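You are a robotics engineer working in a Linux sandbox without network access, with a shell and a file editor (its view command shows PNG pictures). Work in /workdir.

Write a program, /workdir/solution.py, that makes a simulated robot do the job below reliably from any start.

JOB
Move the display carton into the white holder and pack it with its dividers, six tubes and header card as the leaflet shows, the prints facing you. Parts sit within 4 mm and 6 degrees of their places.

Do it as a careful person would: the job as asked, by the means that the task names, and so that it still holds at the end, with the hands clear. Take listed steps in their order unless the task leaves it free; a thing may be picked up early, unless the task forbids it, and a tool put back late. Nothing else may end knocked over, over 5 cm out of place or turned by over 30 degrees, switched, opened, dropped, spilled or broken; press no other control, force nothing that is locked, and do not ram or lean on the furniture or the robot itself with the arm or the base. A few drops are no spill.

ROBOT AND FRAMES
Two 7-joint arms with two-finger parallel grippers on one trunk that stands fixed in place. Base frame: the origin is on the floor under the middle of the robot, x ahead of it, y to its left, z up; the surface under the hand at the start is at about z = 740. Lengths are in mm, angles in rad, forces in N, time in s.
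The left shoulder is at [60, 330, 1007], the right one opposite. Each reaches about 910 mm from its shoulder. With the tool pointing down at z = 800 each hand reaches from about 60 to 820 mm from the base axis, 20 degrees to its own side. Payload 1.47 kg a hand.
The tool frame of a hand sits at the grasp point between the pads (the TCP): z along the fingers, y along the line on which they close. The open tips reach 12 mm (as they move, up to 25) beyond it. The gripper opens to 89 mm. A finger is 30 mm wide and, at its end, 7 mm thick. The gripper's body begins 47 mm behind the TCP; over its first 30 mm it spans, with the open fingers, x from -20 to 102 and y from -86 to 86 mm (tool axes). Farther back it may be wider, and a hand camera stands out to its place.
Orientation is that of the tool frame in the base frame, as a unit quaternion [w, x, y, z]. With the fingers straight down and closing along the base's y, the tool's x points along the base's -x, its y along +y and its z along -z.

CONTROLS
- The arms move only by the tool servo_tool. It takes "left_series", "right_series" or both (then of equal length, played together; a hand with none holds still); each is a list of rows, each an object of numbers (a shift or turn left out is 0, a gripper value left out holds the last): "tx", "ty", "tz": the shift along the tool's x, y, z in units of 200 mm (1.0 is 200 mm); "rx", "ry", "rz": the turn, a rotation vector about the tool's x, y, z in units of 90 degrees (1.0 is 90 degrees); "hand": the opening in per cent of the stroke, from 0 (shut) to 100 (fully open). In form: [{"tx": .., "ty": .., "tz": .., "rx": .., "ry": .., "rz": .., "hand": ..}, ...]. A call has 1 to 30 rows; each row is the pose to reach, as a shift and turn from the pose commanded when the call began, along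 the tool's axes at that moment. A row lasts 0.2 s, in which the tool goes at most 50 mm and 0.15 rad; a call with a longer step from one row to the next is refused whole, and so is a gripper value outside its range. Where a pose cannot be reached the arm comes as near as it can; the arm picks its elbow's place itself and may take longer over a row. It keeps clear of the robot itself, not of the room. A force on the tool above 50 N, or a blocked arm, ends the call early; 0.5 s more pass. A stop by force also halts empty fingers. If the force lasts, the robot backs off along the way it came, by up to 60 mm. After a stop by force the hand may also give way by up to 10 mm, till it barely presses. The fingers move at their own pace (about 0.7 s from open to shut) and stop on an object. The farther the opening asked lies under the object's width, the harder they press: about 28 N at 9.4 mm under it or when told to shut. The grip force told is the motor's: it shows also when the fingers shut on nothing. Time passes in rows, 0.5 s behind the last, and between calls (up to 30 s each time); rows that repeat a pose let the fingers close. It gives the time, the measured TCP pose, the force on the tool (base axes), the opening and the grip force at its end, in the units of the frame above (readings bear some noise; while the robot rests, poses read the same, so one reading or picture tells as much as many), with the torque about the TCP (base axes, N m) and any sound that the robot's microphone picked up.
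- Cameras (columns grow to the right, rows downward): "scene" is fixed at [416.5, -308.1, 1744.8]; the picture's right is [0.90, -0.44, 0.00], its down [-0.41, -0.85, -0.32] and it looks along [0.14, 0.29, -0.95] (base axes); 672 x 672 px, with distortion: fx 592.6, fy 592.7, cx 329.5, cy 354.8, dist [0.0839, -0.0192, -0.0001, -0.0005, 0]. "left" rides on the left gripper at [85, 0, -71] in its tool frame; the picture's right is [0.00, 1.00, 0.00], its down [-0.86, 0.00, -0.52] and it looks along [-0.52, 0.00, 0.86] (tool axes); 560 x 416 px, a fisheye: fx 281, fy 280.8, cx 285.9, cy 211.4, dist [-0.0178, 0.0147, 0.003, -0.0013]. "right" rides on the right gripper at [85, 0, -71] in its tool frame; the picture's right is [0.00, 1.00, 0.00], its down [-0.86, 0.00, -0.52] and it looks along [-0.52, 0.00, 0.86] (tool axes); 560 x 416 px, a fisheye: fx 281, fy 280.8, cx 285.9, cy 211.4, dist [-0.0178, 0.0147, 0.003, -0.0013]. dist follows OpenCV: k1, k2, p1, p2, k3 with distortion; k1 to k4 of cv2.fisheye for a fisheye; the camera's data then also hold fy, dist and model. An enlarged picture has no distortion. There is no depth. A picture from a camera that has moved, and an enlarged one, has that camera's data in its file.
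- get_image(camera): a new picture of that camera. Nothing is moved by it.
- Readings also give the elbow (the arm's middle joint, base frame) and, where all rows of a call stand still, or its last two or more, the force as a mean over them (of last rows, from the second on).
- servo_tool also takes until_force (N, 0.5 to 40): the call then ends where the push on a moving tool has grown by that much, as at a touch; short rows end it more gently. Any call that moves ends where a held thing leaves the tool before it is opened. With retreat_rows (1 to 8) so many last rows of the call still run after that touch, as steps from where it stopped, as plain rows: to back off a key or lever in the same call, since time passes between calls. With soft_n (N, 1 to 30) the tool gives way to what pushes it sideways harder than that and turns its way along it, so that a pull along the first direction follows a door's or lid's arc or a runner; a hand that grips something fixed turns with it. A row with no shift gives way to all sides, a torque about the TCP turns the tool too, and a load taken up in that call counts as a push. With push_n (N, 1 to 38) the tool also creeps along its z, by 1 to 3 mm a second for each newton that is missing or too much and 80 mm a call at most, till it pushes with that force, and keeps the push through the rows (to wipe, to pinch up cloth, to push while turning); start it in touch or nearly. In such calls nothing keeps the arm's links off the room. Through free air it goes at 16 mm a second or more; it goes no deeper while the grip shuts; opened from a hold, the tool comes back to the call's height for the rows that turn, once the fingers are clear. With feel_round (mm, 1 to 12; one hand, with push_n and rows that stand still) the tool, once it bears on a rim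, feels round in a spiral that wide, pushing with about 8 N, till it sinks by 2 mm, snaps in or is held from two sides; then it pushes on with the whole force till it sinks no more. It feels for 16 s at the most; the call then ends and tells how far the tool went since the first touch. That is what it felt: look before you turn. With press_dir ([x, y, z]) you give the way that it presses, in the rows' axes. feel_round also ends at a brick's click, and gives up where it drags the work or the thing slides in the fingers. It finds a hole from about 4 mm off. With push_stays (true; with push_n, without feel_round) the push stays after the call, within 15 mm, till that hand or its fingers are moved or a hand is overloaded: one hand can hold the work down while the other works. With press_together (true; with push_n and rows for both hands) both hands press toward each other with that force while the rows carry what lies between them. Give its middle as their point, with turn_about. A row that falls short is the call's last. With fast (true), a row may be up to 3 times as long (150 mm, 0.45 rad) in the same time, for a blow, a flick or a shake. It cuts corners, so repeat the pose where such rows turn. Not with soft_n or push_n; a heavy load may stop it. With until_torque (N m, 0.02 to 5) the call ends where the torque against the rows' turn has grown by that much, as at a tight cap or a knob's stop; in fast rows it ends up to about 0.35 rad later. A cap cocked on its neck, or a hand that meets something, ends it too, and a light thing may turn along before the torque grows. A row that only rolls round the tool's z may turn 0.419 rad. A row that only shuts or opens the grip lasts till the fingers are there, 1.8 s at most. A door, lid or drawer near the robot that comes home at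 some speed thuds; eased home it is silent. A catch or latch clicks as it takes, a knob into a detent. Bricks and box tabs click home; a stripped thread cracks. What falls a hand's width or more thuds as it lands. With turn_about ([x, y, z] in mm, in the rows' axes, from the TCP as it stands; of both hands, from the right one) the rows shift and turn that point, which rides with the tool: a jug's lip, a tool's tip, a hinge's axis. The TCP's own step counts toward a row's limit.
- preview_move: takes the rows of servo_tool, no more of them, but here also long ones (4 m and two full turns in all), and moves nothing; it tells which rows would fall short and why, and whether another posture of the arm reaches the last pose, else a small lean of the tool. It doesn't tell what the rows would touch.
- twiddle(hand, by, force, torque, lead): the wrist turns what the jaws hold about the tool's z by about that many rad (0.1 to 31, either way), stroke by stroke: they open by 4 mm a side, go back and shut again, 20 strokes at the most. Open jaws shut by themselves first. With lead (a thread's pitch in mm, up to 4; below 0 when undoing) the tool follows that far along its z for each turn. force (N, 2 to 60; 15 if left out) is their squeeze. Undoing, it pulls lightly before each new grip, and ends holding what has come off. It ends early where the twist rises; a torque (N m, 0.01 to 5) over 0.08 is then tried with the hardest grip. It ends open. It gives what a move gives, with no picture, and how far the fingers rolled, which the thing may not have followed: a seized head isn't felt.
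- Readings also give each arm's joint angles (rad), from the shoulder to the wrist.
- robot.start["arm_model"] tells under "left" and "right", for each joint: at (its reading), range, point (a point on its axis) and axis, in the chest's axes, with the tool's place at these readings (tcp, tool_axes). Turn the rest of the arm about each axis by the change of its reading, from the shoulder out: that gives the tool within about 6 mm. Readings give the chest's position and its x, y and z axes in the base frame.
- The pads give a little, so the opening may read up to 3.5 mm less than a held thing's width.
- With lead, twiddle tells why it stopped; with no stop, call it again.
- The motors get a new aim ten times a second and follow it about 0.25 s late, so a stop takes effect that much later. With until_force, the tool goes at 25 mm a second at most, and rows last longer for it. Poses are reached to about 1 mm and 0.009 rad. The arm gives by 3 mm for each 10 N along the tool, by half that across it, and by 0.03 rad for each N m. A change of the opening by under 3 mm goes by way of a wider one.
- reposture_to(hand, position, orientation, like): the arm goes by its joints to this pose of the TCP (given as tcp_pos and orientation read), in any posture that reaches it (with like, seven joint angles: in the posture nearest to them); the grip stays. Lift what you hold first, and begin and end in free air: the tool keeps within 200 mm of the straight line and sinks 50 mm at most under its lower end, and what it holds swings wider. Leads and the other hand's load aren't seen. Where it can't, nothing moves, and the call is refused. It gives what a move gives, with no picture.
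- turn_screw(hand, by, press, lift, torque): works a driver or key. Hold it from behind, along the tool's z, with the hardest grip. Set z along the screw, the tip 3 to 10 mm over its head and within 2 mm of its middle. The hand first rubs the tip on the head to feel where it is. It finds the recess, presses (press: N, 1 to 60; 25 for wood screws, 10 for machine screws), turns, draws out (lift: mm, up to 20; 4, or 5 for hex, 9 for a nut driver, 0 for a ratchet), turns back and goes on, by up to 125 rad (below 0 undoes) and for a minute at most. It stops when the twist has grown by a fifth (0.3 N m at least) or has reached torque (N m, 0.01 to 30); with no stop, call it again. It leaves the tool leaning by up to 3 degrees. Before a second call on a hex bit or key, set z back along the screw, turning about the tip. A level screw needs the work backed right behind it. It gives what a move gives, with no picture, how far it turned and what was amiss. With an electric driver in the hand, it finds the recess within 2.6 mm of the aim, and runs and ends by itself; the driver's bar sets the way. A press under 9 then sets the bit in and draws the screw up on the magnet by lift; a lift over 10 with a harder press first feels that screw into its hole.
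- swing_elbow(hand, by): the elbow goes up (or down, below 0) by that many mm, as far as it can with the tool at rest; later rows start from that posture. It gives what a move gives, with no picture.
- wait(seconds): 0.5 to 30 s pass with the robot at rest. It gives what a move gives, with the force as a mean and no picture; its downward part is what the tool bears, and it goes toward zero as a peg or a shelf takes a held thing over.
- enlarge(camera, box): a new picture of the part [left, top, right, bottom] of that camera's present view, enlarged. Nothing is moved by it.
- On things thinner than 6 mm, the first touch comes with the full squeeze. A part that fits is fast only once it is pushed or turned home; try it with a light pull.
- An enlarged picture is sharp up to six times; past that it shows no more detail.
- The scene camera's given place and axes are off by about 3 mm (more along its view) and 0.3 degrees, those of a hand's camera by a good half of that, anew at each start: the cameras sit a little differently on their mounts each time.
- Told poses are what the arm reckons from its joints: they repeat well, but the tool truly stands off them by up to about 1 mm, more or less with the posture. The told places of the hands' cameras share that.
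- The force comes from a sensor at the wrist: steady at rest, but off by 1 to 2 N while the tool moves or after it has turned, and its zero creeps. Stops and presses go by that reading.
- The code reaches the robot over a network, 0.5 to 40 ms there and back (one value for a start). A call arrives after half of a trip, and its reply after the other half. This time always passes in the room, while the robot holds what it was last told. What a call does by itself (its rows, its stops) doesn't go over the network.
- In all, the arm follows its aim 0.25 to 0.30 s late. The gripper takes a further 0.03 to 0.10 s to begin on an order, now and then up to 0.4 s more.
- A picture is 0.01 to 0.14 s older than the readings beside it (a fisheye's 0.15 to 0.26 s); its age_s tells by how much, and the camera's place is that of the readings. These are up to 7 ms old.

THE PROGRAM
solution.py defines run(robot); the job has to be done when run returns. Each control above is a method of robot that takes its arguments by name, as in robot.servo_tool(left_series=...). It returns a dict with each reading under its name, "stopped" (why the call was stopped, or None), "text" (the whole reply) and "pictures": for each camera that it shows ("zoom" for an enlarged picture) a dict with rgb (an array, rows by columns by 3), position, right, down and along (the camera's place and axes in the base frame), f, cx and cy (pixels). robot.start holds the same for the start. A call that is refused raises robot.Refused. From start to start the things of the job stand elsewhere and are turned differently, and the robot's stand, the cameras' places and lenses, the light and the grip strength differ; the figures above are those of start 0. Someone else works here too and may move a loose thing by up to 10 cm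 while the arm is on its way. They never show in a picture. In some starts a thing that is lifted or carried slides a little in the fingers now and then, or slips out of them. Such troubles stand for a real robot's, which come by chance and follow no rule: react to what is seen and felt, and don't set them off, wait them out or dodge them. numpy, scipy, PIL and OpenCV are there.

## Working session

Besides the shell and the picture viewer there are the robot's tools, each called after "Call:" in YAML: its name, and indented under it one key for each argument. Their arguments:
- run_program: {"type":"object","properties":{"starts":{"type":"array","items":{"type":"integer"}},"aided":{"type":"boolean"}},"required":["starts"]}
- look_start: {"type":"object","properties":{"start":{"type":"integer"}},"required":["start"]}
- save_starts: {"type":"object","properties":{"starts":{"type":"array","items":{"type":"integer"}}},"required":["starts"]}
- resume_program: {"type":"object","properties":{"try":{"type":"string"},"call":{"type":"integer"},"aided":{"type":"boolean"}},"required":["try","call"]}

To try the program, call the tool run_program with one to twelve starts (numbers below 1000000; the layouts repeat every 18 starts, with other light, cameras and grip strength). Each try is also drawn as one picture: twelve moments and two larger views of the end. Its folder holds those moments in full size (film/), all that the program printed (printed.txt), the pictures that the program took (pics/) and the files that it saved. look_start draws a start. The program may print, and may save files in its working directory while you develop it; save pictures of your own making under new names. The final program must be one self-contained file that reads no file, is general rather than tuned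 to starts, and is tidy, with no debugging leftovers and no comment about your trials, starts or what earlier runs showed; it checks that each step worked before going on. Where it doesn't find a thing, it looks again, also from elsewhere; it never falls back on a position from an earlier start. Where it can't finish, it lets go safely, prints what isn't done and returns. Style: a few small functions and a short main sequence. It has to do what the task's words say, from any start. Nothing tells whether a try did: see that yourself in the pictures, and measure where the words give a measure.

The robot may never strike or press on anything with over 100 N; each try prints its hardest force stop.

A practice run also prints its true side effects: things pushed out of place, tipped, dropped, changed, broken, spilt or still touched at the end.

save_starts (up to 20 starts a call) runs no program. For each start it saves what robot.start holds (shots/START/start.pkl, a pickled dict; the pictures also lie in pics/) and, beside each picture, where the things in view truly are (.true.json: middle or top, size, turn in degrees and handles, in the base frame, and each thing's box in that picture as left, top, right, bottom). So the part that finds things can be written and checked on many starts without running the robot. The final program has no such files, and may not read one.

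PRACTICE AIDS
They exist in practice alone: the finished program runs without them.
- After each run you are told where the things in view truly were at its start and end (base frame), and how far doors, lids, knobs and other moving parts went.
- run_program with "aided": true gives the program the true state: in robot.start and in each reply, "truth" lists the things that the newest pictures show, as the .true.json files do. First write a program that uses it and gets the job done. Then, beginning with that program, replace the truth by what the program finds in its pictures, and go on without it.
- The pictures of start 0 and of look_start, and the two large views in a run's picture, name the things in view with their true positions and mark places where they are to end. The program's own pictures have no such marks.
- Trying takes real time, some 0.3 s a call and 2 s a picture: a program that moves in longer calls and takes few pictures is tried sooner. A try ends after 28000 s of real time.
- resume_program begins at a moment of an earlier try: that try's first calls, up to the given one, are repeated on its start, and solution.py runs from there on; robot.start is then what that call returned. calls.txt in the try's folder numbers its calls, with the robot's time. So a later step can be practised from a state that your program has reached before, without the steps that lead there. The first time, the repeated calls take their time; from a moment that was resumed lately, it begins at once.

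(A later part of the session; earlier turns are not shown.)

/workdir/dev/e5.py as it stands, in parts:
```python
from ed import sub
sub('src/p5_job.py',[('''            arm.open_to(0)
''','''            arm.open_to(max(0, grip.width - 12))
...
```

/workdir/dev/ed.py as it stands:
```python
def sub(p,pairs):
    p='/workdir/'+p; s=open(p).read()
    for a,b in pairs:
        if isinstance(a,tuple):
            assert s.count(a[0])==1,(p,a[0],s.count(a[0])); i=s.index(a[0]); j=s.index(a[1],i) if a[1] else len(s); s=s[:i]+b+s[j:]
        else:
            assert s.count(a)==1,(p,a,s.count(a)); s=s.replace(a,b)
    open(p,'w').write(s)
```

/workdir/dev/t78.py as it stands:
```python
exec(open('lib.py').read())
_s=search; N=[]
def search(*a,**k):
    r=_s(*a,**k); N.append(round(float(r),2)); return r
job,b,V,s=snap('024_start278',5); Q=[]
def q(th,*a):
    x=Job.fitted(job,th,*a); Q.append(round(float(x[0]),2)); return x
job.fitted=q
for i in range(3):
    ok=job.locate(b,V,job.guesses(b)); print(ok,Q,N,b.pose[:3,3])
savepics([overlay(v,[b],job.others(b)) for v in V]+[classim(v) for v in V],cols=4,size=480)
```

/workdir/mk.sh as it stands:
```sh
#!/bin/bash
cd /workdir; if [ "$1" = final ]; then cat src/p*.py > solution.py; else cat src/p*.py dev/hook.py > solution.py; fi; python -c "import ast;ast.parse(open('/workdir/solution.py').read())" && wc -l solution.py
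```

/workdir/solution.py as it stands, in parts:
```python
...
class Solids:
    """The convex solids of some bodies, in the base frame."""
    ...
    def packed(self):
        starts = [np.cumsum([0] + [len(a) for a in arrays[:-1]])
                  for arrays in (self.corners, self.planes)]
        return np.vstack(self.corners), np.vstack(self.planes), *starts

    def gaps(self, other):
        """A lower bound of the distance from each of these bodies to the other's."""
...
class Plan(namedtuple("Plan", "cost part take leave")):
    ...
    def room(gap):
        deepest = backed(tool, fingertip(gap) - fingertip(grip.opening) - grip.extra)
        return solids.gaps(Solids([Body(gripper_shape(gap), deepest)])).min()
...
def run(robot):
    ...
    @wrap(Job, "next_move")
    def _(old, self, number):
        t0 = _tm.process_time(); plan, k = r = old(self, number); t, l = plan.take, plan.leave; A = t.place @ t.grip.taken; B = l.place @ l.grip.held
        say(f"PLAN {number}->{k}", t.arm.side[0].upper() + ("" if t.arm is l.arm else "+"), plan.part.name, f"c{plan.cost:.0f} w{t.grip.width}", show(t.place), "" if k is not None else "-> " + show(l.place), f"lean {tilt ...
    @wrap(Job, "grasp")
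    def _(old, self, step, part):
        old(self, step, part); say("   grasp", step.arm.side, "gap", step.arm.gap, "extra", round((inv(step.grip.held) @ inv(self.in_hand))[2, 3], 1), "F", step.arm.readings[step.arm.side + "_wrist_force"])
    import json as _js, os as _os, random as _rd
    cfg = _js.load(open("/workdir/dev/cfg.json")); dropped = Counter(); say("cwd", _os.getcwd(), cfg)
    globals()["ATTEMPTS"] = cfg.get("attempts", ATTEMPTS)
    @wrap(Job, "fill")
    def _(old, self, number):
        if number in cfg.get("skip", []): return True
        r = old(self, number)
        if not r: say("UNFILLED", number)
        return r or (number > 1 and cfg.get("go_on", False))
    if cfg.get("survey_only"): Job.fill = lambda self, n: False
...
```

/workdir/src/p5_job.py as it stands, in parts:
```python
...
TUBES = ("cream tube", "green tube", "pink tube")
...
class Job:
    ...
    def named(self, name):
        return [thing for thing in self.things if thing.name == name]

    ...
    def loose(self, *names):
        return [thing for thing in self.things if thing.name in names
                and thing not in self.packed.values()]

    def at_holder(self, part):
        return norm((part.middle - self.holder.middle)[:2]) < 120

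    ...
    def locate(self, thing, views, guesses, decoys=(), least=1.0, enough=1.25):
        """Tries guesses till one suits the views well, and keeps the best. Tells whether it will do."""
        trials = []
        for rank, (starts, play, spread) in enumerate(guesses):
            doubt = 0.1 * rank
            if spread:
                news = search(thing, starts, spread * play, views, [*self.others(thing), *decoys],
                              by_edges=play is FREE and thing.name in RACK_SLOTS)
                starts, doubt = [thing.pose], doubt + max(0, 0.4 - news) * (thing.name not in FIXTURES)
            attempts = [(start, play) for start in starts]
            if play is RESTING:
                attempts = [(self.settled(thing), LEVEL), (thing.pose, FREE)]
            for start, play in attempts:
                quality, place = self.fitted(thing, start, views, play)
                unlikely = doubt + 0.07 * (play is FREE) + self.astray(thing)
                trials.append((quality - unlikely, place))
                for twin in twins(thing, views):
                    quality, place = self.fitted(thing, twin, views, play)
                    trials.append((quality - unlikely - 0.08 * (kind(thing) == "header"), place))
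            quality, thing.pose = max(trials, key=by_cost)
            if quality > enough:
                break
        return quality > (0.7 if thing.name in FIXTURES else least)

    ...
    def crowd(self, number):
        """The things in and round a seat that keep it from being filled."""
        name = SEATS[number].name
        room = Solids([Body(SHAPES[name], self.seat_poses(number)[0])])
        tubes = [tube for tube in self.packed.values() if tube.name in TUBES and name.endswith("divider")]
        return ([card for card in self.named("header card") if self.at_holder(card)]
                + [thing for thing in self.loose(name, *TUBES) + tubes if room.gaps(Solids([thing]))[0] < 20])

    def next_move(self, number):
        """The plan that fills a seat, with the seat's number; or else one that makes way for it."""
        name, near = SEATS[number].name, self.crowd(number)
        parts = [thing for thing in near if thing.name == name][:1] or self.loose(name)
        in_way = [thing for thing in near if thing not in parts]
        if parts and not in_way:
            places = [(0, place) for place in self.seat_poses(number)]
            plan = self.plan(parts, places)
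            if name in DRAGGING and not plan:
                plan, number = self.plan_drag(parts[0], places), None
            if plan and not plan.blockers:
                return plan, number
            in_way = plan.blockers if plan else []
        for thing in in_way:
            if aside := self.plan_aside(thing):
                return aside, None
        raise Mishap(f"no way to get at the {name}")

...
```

Call:
run_program:
  starts: [293,297,302,308]
  aided: true

```text
start 293: the program ran to its end; ended at 1302 s after 701 calls; force stops 0; side effects: none; picture: runs/025_start293/film.png
truly, at the start (base frame, mm): display carton middle [355.0, 185.0, 773.0], turned 65.0 degrees; long divider middle [700.0, 320.0, 770.0], turned -90.0 degrees; short divider middle [648.0, 366.0, 770.0], turned -90.0 degrees; short divider middle [648.0, 274.0, 770.0], turned -90.0 degrees; display tube middle [454.0, -36.0, 799.0], turned -23.0 degrees; display tube middle [668.0, -333.0, 805.0], turned 25.0 degrees; display tube middle [674.0, 76.0, 805.0], turned 95.0 degrees; display tube middle [470.0, -145.0, 799.0], turned 34.0 degrees; display tube middle [470.0, 46.0, 799.0], turned -60.0 degrees; display tube middle [726.0, -54.0, 799.0], turned 180.0 degrees; header card middle [753.0, 320.0, 831.0], turned -90.0 degrees; leaflet middle [911.0, 33.0, 873.0], turned -91.0 degrees
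truly, at the end (base frame, mm): display carton middle [607.0, 49.0, 779.0], turned -90.0 degrees; long divider middle [605.0, 49.0, 773.0], turned -90.0 degrees; short divider middle [605.0, 25.0, 773.0], turned 180.0 degrees; short divider middle [605.0, 74.0, 773.0], turned 9.0 degrees; display tube middle [361.0, 52.0, 799.0], turned -44.0 degrees; display tube middle [397.0, -149.0, 799.0], turned 90.0 degrees; display tube middle [396.0, 210.0, 799.0], turned -180.0 degrees; display tube middle [469.0, 370.0, 799.0], turned 90.0 degrees; display tube middle [625.0, 1.0, 808.0], turned -90.0 degrees; display tube middle [584.0, 1.0, 808.0], turned -90.0 degrees; header card middle [689.0, 320.0, 830.0], turned 90.0 degrees
short divider: no way to get at the short divider
short divider: no way to get at the short divider
short divider: no way to get at the short divider
short divider: no way to get at the short divider
short divider: no way to get at the short divider
short divider: no way to get at the short divider
short divider: no way to get at the short divider
short divider: no way to get at the short divider
short divider: no way to get at the short divider
Not done: short divider, cream tube, green tube, cream tube, green tube, header card

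start 297: the program ran to its end; ended at 804 s after 449 calls; force stops 0; side effects: none; picture: runs/025_start297/film.png
truly, at the start (base frame, mm): display carton middle [365.0, 105.0, 773.0], turned 29.0 degrees; long divider middle [700.0, 270.0, 770.0], turned -90.0 degrees; short divider middle [648.0, 316.0, 770.0], turned -90.0 degrees; short divider middle [648.0, 224.0, 770.0], turned -90.0 degrees; display tube middle [760.0, -37.0, 799.0], turned 178.0 degrees; display tube middle [424.0, -175.0, 799.0], turned 19.0 degrees; display tube middle [745.0, -116.0, 799.0], turned 167.0 degrees; display tube middle [475.0, -334.0, 799.0], turned 77.0 degrees; display tube middle [724.0, -381.0, 799.0], turned 32.0 degrees; display tube middle [443.0, -88.0, 799.0], turned 70.0 degrees; header card middle [753.0, 270.0, 831.0], turned -90.0 degrees
truly, at the end (base frame, mm): display carton middle [608.0, 0.0, 779.0], turned -90.0 degrees; long divider middle [606.0, 0.0, 773.0], turned -90.0 degrees; short divider middle [606.0, -24.0, 773.0], turned 0.0 degrees; short divider middle [606.0, 24.0, 773.0], turned 0.0 degrees; display tube middle [585.0, 49.0, 808.0], turned -90.0 degrees; display tube middle [627.0, 49.0, 808.0], turned 90.0 degrees; display tube middle [585.0, 1.0, 808.0], turned -90.0 degrees; display tube middle [626.0, 0.0, 808.0], turned 90.0 degrees; display tube middle [586.0, -49.0, 808.0], turned 90.0 degrees; display tube middle [627.0, -49.0, 808.0], turned 90.0 degrees; header card middle [651.0, 1.0, 834.0], turned -90.0 degrees
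The display is packed.

start 302: the program ran to its end; ended at 1346 s after 734 calls; force stops 0; side effects: none; picture: runs/025_start302/film.png
truly, at the start (base frame, mm): display carton middle [503.0, 342.0, 773.0], turned 66.0 degrees; long divider middle [750.0, 270.0, 770.0], turned -90.0 degrees; short divider middle [698.0, 316.0, 770.0], turned -90.0 degrees; short divider middle [698.0, 224.0, 770.0], turned -90.0 degrees; display tube middle [634.0, -200.0, 805.0], turned -124.0 degrees; display tube middle [818.0, 3.0, 799.0], turned -51.0 degrees; display tube middle [672.0, -169.0, 767.0], turned -163.0 degrees; display tube middle [776.0, -377.0, 799.0], turned -5.0 degrees; display tube middle [730.0, -105.0, 805.0], turned -8.0 degrees; display tube middle [501.0, -15.0, 799.0], turned 59.0 degrees; header card middle [803.0, 270.0, 831.0], turned -90.0 degrees
truly, at the end (base frame, mm): display carton middle [657.0, 0.0, 779.0], turned -90.0 degrees; long divider middle [654.0, 0.0, 773.0], turned -90.0 degrees; short divider middle [655.0, -25.0, 773.0], turned -14.0 degrees; short divider middle [654.0, 24.0, 773.0], turned 0.0 degrees; display tube middle [674.0, 50.0, 808.0], turned -90.0 degrees; display tube middle [634.0, 49.0, 808.0], turned -89.0 degrees; display tube middle [448.0, 200.0, 799.0], turned 0.0 degrees; display tube middle [412.0, 1.0, 799.0], turned 46.0 degrees; display tube middle [446.0, -318.0, 799.0], turned 90.0 degrees; display tube middle [448.0, -159.0, 799.0], turned 45.0 degrees; header card middle [761.0, 271.0, 830.0], turned -90.0 degrees
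short divider: no way to get at the short divider
short divider: no way to get at the short divider
short divider: no way to get at the short divider
short divider: no way to get at the short divider
short divider: no way to get at the short divider
short divider: no way to get at the short divider
short divider: no way to get at the short divider
short divider: no way to get at the short divider
short divider: no way to get at the short divider
Not done: short divider, green tube, pink tube, green tube, pink tube, header card

start 308: the program ran to its end; ended at 858 s after 483 calls; force stops 0; side effects: none; picture: runs/025_start308/film.png
truly, at the start (base frame, mm): display carton middle [455.0, 196.0, 773.0], turned -163.0 degrees; long divider middle [700.0, 120.0, 770.0], turned -90.0 degrees; short divider middle [648.0, 166.0, 770.0], turned -90.0 degrees; short divider middle [648.0, 74.0, 770.0], turned -90.0 degrees; display tube middle [480.0, -121.0, 799.0], turned 68.0 degrees; display tube middle [529.0, -450.0, 799.0], turned -151.0 degrees; display tube middle [477.0, -238.0, 799.0], turned -146.0 degrees; display tube middle [730.0, -233.0, 799.0], turned -161.0 degrees; display tube middle [580.0, -259.0, 805.0], turned 3.0 degrees; display tube middle [740.0, -86.0, 799.0], turned 49.0 degrees; header card middle [753.0, 120.0, 831.0], turned -90.0 degrees
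truly, at the end (base frame, mm): display carton middle [607.0, -149.0, 779.0], turned -90.0 degrees; long divider middle [605.0, -149.0, 773.0], turned -90.0 degrees; short divider middle [606.0, -174.0, 773.0], turned 0.0 degrees; short divider middle [605.0, -125.0, 773.0], turned -180.0 degrees; display tube middle [625.0, -100.0, 808.0], turned 90.0 degrees; display tube middle [585.0, -100.0, 808.0], turned -90.0 degrees; display tube middle [625.0, -150.0, 808.0], turned -90.0 degrees; display tube middle [585.0, -150.0, 808.0], turned -90.0 degrees; display tube middle [625.0, -199.0, 808.0], turned 90.0 degrees; display tube middle [584.0, -199.0, 808.0], turned 90.0 degrees; header card middle [649.0, -151.0, 834.0], turned -90.0 degrees
The display is packed.
```

```bash
cd /workdir/runs; for s in 293 302 297 308; do echo == $s; sed -n '/INSPECT/,$p' 025_start$s/dbg.txt | grep -v -E "route|misfit|LET GO" | cut -c1-190 | head -$([ $s = 293 -o $s = 302 ] && echo 44 || echo 12); done; grep END 025*/dbg.txt
```

```text
== 293
[350 600s] INSPECT
[368 622s]    see#68 short divider ok [1.34] [606.1  72.7 748.8] y98.6 t0.2 moved 0.9/0.1 ERR[ 1.1 -1.3 -0.2] y-0.4 t-0.8
[368 622s]    see#69 short divider ok [1.5] [604.   24.1 748.8] y-90.5 t0.4 moved 2.2/0.2 ERR[-1.  -1.  -0.2] y-0.5 t0.4
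[368 622s]    see#70 cream tube ok [1.44] [626.6  95.9 748.6] y0.0 t0.2 moved 0.2/0.6 ERR[ 0.8 -2.  -0.4] y0.0 t0.2
[368 622s]    see#71 green tube ok [1.24, 1.23, 1.2] [626.6  47.4 748.7] y-0.4 t0.2 moved 0.3/0.4 ERR[ 0.7 -1.4 -0.3] y-0.4 t0.2
[368 622s]    see#72 pink tube ok [1.32] [626.1  -0.5 748.8] y179.3 t0.2 moved 0.3/0.1 ERR[ 0.3 -1.4 -0.2] y-0.7 t0.2
[368 622s]    see#73 cream tube ok [1.41] [586.1  96.4 748.7] y-0.1 t0.2 moved 0.2/0.1 ERR[ 1.3 -1.4 -0.3] y-0.1 t0.2
[368 622s]    see#74 green tube ok [1.35] [585.9  48.2 748.8] y-0.4 t0.2 moved 0.1/0.1 ERR[ 1.  -1.7 -0.2] y-0.4 t0.2
[368 622s]    see#75 pink tube ok [1.35] [585.1  -0.1 748.9] y179.4 t0.2 moved 0.2/0.3 ERR[ 0.2 -1.  -0.1] y-0.6 t0.2
[368 622s]    see#76 header card ok [1.49, 0.88, 1.2, 1.21] [650.4  48.5 748.7] y-0.3 t0.2 moved 0.2/0.1 ERR[ 0.6 -1.4 -0.3] y-0.3 t0.2
[368 622s] PLAN 2->None L header card c24 w2 [650.4  48.5 748.7] y-0.3 t0.2 -> [702.6 319.1 745.8] y179.9 t0.5 lean 0/0 cpu 13
[374 660s]    see#77 header card ok [1.66, 1.16, 1.48, 1.38] [650.5  48.4 748.9] y-0.3 t0.1 moved 0.2/0.1 ERR[ 0.5 -1.5 -0.1] y-0.3 t0.1
[377 664s]    low [('pink tube', 0.44, 2540), ('green tube', 0.34, 2138)]  []
[380 670s]    grasp left gap 1.9 extra 0.7 F [0.4, -0.1, 0.1]
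[384 676s] REFUSED reposture_to it found no way there; nothing moved {'position': array([ 700.5,  319.6, 1105.1]), 'like': array([0. , 0.7, 0. , 0.7, 0. , 1.7, 1.6])}
[384 676s] MISHAP it found no way there; nothing moved
[393 694s]    see#78 header card ok [1.77, 1.83, 0.92, 0.98] [703.8 316.  775.2] y179.7 t0.7 moved 6.7/0.4 ERR[ 2.6 -2.2  0.2] y-0.3 t-0.3
[397 699s]    see#79 header card ok [1.86, 1.86, 0.93, 0.99] [703.  319.3 781.6] y179.7 t0.4 moved 0.7/0.1 ERR[ 2.6 -1.5  0.6] y-0.3 t0.4
[404 709s]    see#80 header card ok [1.17, 1.23, 0.47, 0.61, 1.21, 1.22, 0.53, 0.72, 1.74, 1.45, 0.96, 0.99] [703.2 318.9 746.3] y179.8 t8.2 moved 12.2/8.7 ERR[ 2.1 -1.1  0.4] y-0.2 t0.2
[404 709s] PLAN 2->None L cream tube c31 w10 [626.7  96.  748.6] y0.0 t0.2 -> [362.9  50.2 740.5] y45.0 t0.0 lean 0/0 cpu 5
[412 734s]    see#81 cream tube ok [1.6] [626.2  96.2 748.6] y-0.3 t0.2 moved 0.5/0.4 ERR[ 1.3 -1.6 -0.4] y-0.3 t0.2
[418 744s]    grasp left gap 10.3 extra -0.2 F [0.0, 0.4, 0.0]
[428 756s]    see#82 cream tube ok [1.32] [363.7  50.3 821.2] y44.4 t0.9 moved 4.5/1.0 ERR[ 2.2 -2.4  4.2] y-0.6 t0.9
[430 764s]    slide {'step': 2.5, 'until_force': 5} off [ 0.3 -0.7  4.7] 0.2 F [-0.1  0.   0.5] gap 10.3
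[435 769s]    see#83 cream tube ok [1.16, 1.18, 1.38] [362.1  49.8 740.5] y45.3 t0.0 moved 0.8/0.3 ERR[ 1.1 -2.2  0.5] y-0.7 t0.0
[435 769s] PLAN 2->None L green tube c37 w10 [626.3  47.7 748.7] y-0.2 t0.2 -> [398.6 210.  739.9] y90.0 t0.0 lean 10/10 cpu 5
[439 782s]    see#84 green tube ok [1.33] [626.4  48.  748.7] y-0.4 t0.2 moved 0.3/0.2 ERR[ 1.5 -0.9 -0.3] y-0.4 t0.2
[442 785s]    low [('green tube', 0.43, 2040)]  []
[445 791s]    grasp left gap 10.6 extra 0.0 F [-0.3, -0.2, 0.0]
[455 804s]    see#85 green tube ok [1.27, 1.21] [400.4 211.3 818.9] y90.1 t0.8 moved 3.3/0.8 ERR[ 2.5 -0.6  2.9] y0.1 t-0.2
[457 814s]    slide {'step': 2.5, 'until_force': 5} off [ 0.3 -0.8  4.3] 0.2 F [-0.2  0.3  0.6] gap 10.6
[462 819s]    see#86 green tube ok [1.24, 1.25, 1.4] [396.5 209.1 739.9] y90.0 t0.0 moved 2.2/0.0 ERR[ 0.5 -0.8 -0.1] y-0.0 t0.0
[462 819s] PLAN 2->None R cream tube c33 w10 [585.6  96.5 748.7] y0.1 t0.2 -> [ 397.  -150.   740.8] y-0.0 t0.0 lean 0/0 cpu 6
[470 841s]    see#87 cream tube ok [1.56] [585.8  96.7 748.7] y0.0 t0.2 moved 0.2/0.1 ERR[ 0.9 -1.2 -0.3] y0.0 t0.2
[476 851s]    grasp right gap 10.3 extra 0.3 F [-0.3, 0.0, 1.9]
[486 866s]    see#88 cream tube ok [1.46] [ 398.4 -148.9  816.1] y-0.1 t1.0 moved 0.7/1.0 ERR[-0.4 -1.5 -0.9] y-0.1 t-0.0
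[493 878s]    see#89 cream tube ok [1.14, 1.16, 1.4] [ 397.  -146.4  740.9] y-0.3 t0.0 moved 3.6/0.3 ERR[0.  2.6 0.9] y-0.3 t0.0
[493 878s] PLAN 2->None L green tube c29 w10 [585.7  48.2 748.8] y-0.3 t0.2 -> [469.3 369.7 739.2] y-0.0 t0.0 lean 0/0 cpu 6
[501 899s]    see#90 green tube ok [1.41] [585.3  48.1 748.8] y-0.4 t0.2 moved 0.4/0.1 ERR[ 0.4 -1.8 -0.2] y-0.4 t0.2
[507 909s]    grasp left gap 9.9 extra -0.3 F [0.1, 0.0, 0.3]
[516 919s]    see#91 green tube ok [1.39] [468.8 369.9 814.3] y-0.4 t0.7 moved 1.1/0.7 ERR[ 0.9 -0.8 -0.7] y-0.4 t0.7
[523 933s]    see#92 green tube ok [1.39] [469.9 369.1 739.2] y0.2 t0.0 moved 0.8/0.2 ERR[ 0.8 -0.9 -0.8] y0.2 t0.0
[523 933s] MISHAP no way to get at the short divider
[524 937s] SURVEY
== 302
[386 666s] INSPECT
[404 688s]    see#70 short divider ok [1.48] [653.7  24.9 748.9] y89.9 t0.5 moved 0.5/0.1 ERR[-0.3 -0.3 -0.1] y-0.1 t0.5
[404 688s]    see#71 short divider ok [1.51] [654.4 -24.2 749. ] y80.9 t0.5 moved 0.3/0.1 ERR[-0.7  0.6 -0. ] y-0.1 t0.5
[404 688s]    see#72 cream tube ok [1.49] [673.8  49.7 748.8] y1.2 t0.2 moved 0.4/0.6 ERR[-0.4 -0.2 -0.2] y1.2 t0.2
[404 688s]    see#73 green tube ok [1.34] [675.4  -0.6 748.9] y179.8 t0.2 moved 0.3/0.1 ERR[-0.8 -0.4 -0.1] y0.8 t0.2
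[404 688s]    see#74 pink tube ok [1.38] [674.9 -48.8 749. ] y180.0 t0.2 moved 0.3/0.1 ERR[-0.3  0.3  0. ] y-0.0 t0.2
[404 688s]    see#75 cream tube ok [1.48] [634.3  48.7 748.6] y0.7 t0.2 moved 0.6/0.5 ERR[ 0.1 -0.2 -0.4] y-0.3 t0.2
[404 688s]    see#76 green tube ok [1.35] [633.8  -0.1 748.8] y0.4 t0.2 moved 0.6/0.3 ERR[-0.4  0.1 -0.2] y0.4 t0.2
[404 688s]    see#77 pink tube ok [1.38] [633.8 -49.3 748.9] y0.2 t0.2 moved 0.2/0.1 ERR[-0.4 -0.1 -0.1] y0.2 t0.2
[404 688s]    see#78 header card ok [1.54, 0.86, 1.14, 1.16] [698.3   0.4 749. ] y0.5 t0.2 moved 0.4/0.0 ERR[-0.9 -0.4 -0. ] y-0.5 t0.2
[404 688s] PLAN 3->None L header card c67 w2 [698.3   0.4 749. ] y0.5 t0.2 -> [749.6 269.6 746.2] y-0.1 t0.9 lean 30/31 cpu 7
[410 725s]    see#79 header card ok [1.65, 1.12, 1.48, 1.47] [698.1   0.9 749. ] y0.5 t0.2 moved 0.6/0.1 ERR[-1.2  0.1  0. ] y-0.5 t0.2
[413 729s]    low [('green tube', 0.42, 1769)]  []
[416 736s]    grasp left gap 2.1 extra 0.4 F [-0.2, 0.2, -0.2]
[424 745s]    see#80 header card ok [1.83, 0.98, 1.08, 1.13] [749.9 270.4 784.4] y-0.2 t0.6 moved 0.6/0.3 ERR[-0.5 -1.1  0.4] y-0.2 t-0.4
[431 757s]    see#81 header card ok [1.08, 0.55, 0.58, 0.64, 1.68, 0.85, 0.99, 1.01] [748.2 270.4 746.3] y-0.0 t8.5 moved 10.1/7.8 ERR[-0.4 -0.6  0.4] y-0.0 t0.5
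[431 757s] PLAN 3->None R green tube c41 w10 [675.6  -0.3 748.9] y179.7 t0.2 -> [411.3   0.7 738.9] y135.0 t0.0 lean 10/10 cpu 4
[441 783s]    see#82 green tube ok [1.23, 1.24, 1.27] [675.5  -0.8 748.9] y179.6 t0.2 moved 0.4/0.1 ERR[-0.7 -0.6 -0.1] y0.6 t0.2
[447 797s]    grasp right gap 10.8 extra 0.2 F [0.0, 0.2, 0.1]
[457 810s]    see#83 green tube ok [1.19, 1.47] [404.6  -9.4 788.1] y135.1 t1.4 moved 29.2/1.3 ERR[-1.1 -0.2 -1.9] y0.1 t0.4
[461 814s]    see#84 green tube ok [1.48] [411.3   0.9 816. ] y134.2 t0.1 moved 0.8/1.1 ERR[-0.8  0.1 -1. ] y-0.8 t0.1
[468 828s]    see#85 green tube ok [1.53] [411.5   1.  738.9] y135.5 t0.0 moved 0.4/0.5 ERR[-0.5 -0.  -1.1] y-0.5 t0.0
[468 828s] PLAN 3->None R pink tube c30 w10 [675.1 -49.  749. ] y179.9 t0.2 -> [ 446.  -159.4  739.5] y135.0 t0.0 lean 0/0 cpu 4
[473 837s]    see#86 pink tube ok [1.42] [674.9 -49.1 749. ] y-180.0 t0.2 moved 0.2/0.1 ERR[-0.3  0.1  0. ] y0.0 t0.2
[479 846s]    grasp right gap 10.4 extra 0.1 F [0.0, 0.1, 0.0]
[489 860s]    see#87 pink tube ok [1.41] [ 446.7 -159.   814.3] y134.9 t1.1 moved 1.3/0.8 ERR[-1.3 -0.5 -1.7] y-0.1 t0.1
[496 873s]    see#88 pink tube ok [1.65] [ 447.4 -158.7  739.5] y135.0 t0.0 moved 1.6/0.0 ERR[-0.6  0.3 -0.5] y-0.0 t0.0
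[496 873s] PLAN 3->None L green tube c23 w10 [634.   -0.2 748.8] y0.3 t0.2 -> [446.7 200.6 738.4] y90.0 t0.0 lean 0/0 cpu 5
[504 892s]    see#89 green tube ok [1.4] [633.9   0.7 748.8] y-0.1 t0.2 moved 0.8/0.4 ERR[-0.2  0.8 -0.2] y-0.1 t0.2
[510 902s]    grasp left gap 10.4 extra -0.6 F [0.0, 0.2, 0.1]
[520 915s]    see#90 green tube ok [1.31, 1.25] [446.1 200.  814.1] y89.8 t0.3 moved 1.1/0.3 ERR[-1.1  0.2 -0.9] y-0.2 t0.3
[527 930s]    see#91 green tube ok [1.33] [447.1 200.2 738.4] y89.8 t0.0 moved 0.6/0.2 ERR[-0.9  0.2 -1.6] y-0.2 t0.0
[527 930s] PLAN 3->None R pink tube c26 w10 [633.9 -49.2 748.9] y0.1 t0.2 -> [ 445.6 -319.4  740. ] y-0.0 t0.0 lean 0/0 cpu 4
[535 947s]    see#92 pink tube ok [1.47] [633.7 -49.3 748.9] y-0.0 t0.2 moved 0.2/0.1 ERR[-0.4 -0.2 -0.1] y-0.0 t0.2
[541 956s]    grasp right gap 10.4 extra 0.2 F [0.2, 0.2, 0.1]
[549 965s]    see#93 pink tube ok [1.42] [ 445.2 -319.2  815.7] y-0.0 t0.3 moved 0.9/0.4 ERR[-0.8 -0.6 -1.3] y-0.0 t0.3
[556 978s]    see#94 pink tube ok [1.6] [ 446.1 -318.5  740. ] y-0.0 t0.0 moved 1.0/0.0 ERR[ 0.1 -0.5 -0. ] y-0.0 t0.0
[556 978s] MISHAP no way to get at the short divider
[557 982s] SURVEY
[580 1002s]    see#95 short divider ok [0.3, 0.36, 1.24, 1.32, 1.31, 1.32, 1.52, 1.54, 1.48, 1.5] [653.5 -24.  798. ] y76.4 t140.9 moved 997.3/149.6 ERR[ -5.  -13.7   6.4] y0.4 t139.9
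[580 1002s] MISHAP no way to get at the short divider
[580 1002s] SURVEY
[602 1052s]    see#96 short divider ok [0.29, 0.39, 1.35, 1.32, 1.19, 1.4, 1.4, 1.6, 1.6] [653.8 -25.2 749.2] y-103.6 t0.7 moved 994.7/103.6 ERR[-1.1  0.1  0.2] y0.4 t-0.3
[602 1052s] MISHAP no way to get at the short divider
== 297
[324 571s] INSPECT
[342 593s]    see#65 short divider ok [1.41] [606.2  25.6 749.2] y89.9 t0.6 moved 0.8/0.1 ERR[0.1 1.4 0.2] y-0.1 t0.6
[342 593s]    see#66 short divider ok [1.39] [606.5 -22.8 749.2] y90.0 t0.7 moved 0.8/0.1 ERR[0.4 0.9 0.2] y-0.0 t0.7
[342 593s]    see#67 cream tube ok [1.49] [627.   49.4 749.3] y-179.7 t0.2 moved 0.4/0.5 ERR[0.  0.2 0.3] y0.3 t0.2
[342 593s]    see#68 green tube ok [1.28] [626.8   1.2 749.1] y179.9 t0.2 moved 0.2/0.7 ERR[0.8 1.  0.1] y-0.1 t0.2
[342 593s]    see#69 pink tube ok [1.35] [627.4 -48.2 749. ] y-179.7 t0.2 moved 0.4/0.2 ERR[ 0.3  0.6 -0. ] y0.3 t0.2
[342 593s]    see#70 cream tube ok [1.46] [585.9  49.8 749.2] y0.0 t0.2 moved 0.4/0.2 ERR[-0.1  0.6  0.2] y0.0 t0.2
[342 593s]    see#71 green tube ok [1.27] [585.    1.6 749.1] y0.2 t0.2 moved 0.4/0.2 ERR[0.  0.4 0.1] y0.2 t0.2
[342 593s]    see#72 pink tube ok [1.35] [586.3 -53.4 748.9] y-179.9 t0.2 moved 0.3/0.1 ERR[ 0.3  0.4 -0.1] y0.1 t0.2
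[342 593s]    see#73 header card ok [1.49, 0.89, 1.21, 1.22] [650.9   1.3 749.5] y0.2 t1.4 moved 0.1/0.1 ERR[-0.2  1.1  0.4] y0.2 t0.4
[342 593s] PLAN 9->None L header card c26 w2 [650.9   1.3 749.5] y0.2 t1.4 -> [702.  271.2 745.2] y0.2 t0.4 lean 15/15 cpu 15
[348 631s]    see#74 header card ok [1.58, 1.01, 1.36, 1.37] [650.    0.9 749.5] y0.1 t1.1 moved 0.5/0.4 ERR[-0.6  0.8  0.5] y0.1 t0.1
== 308
[361 632s] INSPECT
[379 656s]    see#68 short divider ok [1.43] [ 602.8 -123.1  748.3] y-89.6 t0.2 moved 1.2/0.0 ERR[-1.1  0.8 -0.7] y0.4 t0.2
[379 656s]    see#69 short divider ok [1.31] [ 604.  -172.6  749.8] y90.7 t0.2 moved 1.0/0.5 ERR[-1.   1.5  0.8] y0.7 t0.2
[379 656s]    see#70 cream tube ok [1.5] [623.6 -94.4 748.4] y-179.8 t0.7 moved 0.3/0.3 ERR[-1.3  1.3 -0.6] y0.2 t0.7
[379 656s]    see#71 green tube ok [1.25] [ 623.6 -148.9  749. ] y179.8 t0.7 moved 0.7/0.4 ERR[-1.2  0.8  0. ] y-0.2 t0.7
[379 656s]    see#72 pink tube ok [1.25, 1.26, 0.93] [ 623.6 -197.7  749.6] y179.6 t0.7 moved 1.5/1.1 ERR[-1.2  1.   0.6] y-0.4 t0.7
[379 656s]    see#73 cream tube ok [1.47] [583.4 -99.3 748.6] y-179.8 t0.7 moved 0.2/0.3 ERR[-1.5  1.5 -0.5] y0.2 t0.7
[379 656s]    see#74 green tube ok [1.37] [ 583.7 -148.8  749.1] y-179.4 t0.7 moved 0.5/0.2 ERR[-1.2  1.   0.1] y-0.4 t0.7
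[379 656s]    see#75 pink tube ok [1.35] [ 583.2 -198.7  749.7] y179.9 t0.7 moved 1.6/0.6 ERR[-0.7  1.   0.7] y-0.1 t0.7
[379 656s]    see#76 header card ok [1.45, 0.9, 1.2, 1.22] [ 648.7 -149.   748.4] y0.1 t0.5 moved 1.0/0.1 ERR[-1.   1.7 -0.6] y0.1 t0.5
[379 656s] PLAN 4->None L header card c54 w2 [ 648.7 -149.   748.4] y0.1 t0.5 -> [698.7 121.5 745.9] y0.2 t0.0 lean 30/30 cpu 12
[385 694s]    see#77 header card ok [1.72, 1.15, 1.48, 1.44] [ 650.  -148.2  748.5] y0.1 t0.3 moved 1.0/0.4 ERR[-0.2  2.2 -0.5] y0.1 t0.3
025_start293/dbg.txt:[701 1302s] END wall 1879 cpu 746
025_start297/dbg.txt:[449 804s] END wall 1293 cpu 412
025_start302/dbg.txt:[734 1346s] END wall 1925 cpu 733
025_start308/dbg.txt:[483 858s] END wall 1350 cpu 417
```

```bash
cd /workdir/dev; export OMP_NUM_THREADS=1 OPENBLAS_NUM_THREADS=1
cat > /tmp/e.py <<'E'
import sys; sys.path.insert(0,'/workdir/dev')
from ed import sub
sub('src/p5_job.py',[
(('        tubes = [tube for tube in self.packed.values()','    def next_move'),
'''        things = [card for card in self.named("header card") if self.at_holder(card)]
        if name.endswith("divider"):
            things += [part for part in self.packed.values() if part.name in TUBES]
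        return things + [part for part in self.loose(name, *TUBES) if room.gaps(Solids([part]))[0] < 20]

'''),
('quality, thing.pose = max(trials, key=by_cost)\n            if quality > enough','quality, thing.pose = max(trials, key=by_cost, default=(0, thing.pose))\n            if quality > enough'),
])
E
python /tmp/e.py; echo '{"sabotage":{"311":[2,0,0,9],"320":[3,0,0,-9]}}' > cfg.json; cd ..; ./mk.sh final; python -m pyflakes solution.py 2>&1 | head; awk 'length>104{print FILENAME": "FNR": "length}' src/*.py; ./mk.sh; cd dev; python t78.py
```

```text
1668 solution.py
python3.13: No module named pyflakes
src/p2_vision.py: 266: 105
src/p3_arm.py: 76: 105
src/p3_arm.py: 225: 105
src/p4_plan.py: 59: 105
src/p4_plan.py: 176: 105
src/p5_job.py: 357: 105
src/p5_job.py: 406: 105
1796 solution.py
True [0.83] [0.12] [700.28 121.84 740.36]
True [0.83, 0.83] [0.12, 0.12] [701.26 121.71 739.51]
True [0.83, 0.83, 0.83] [0.12, 0.12, 0.12] [701.22 121.73 739.93]
```

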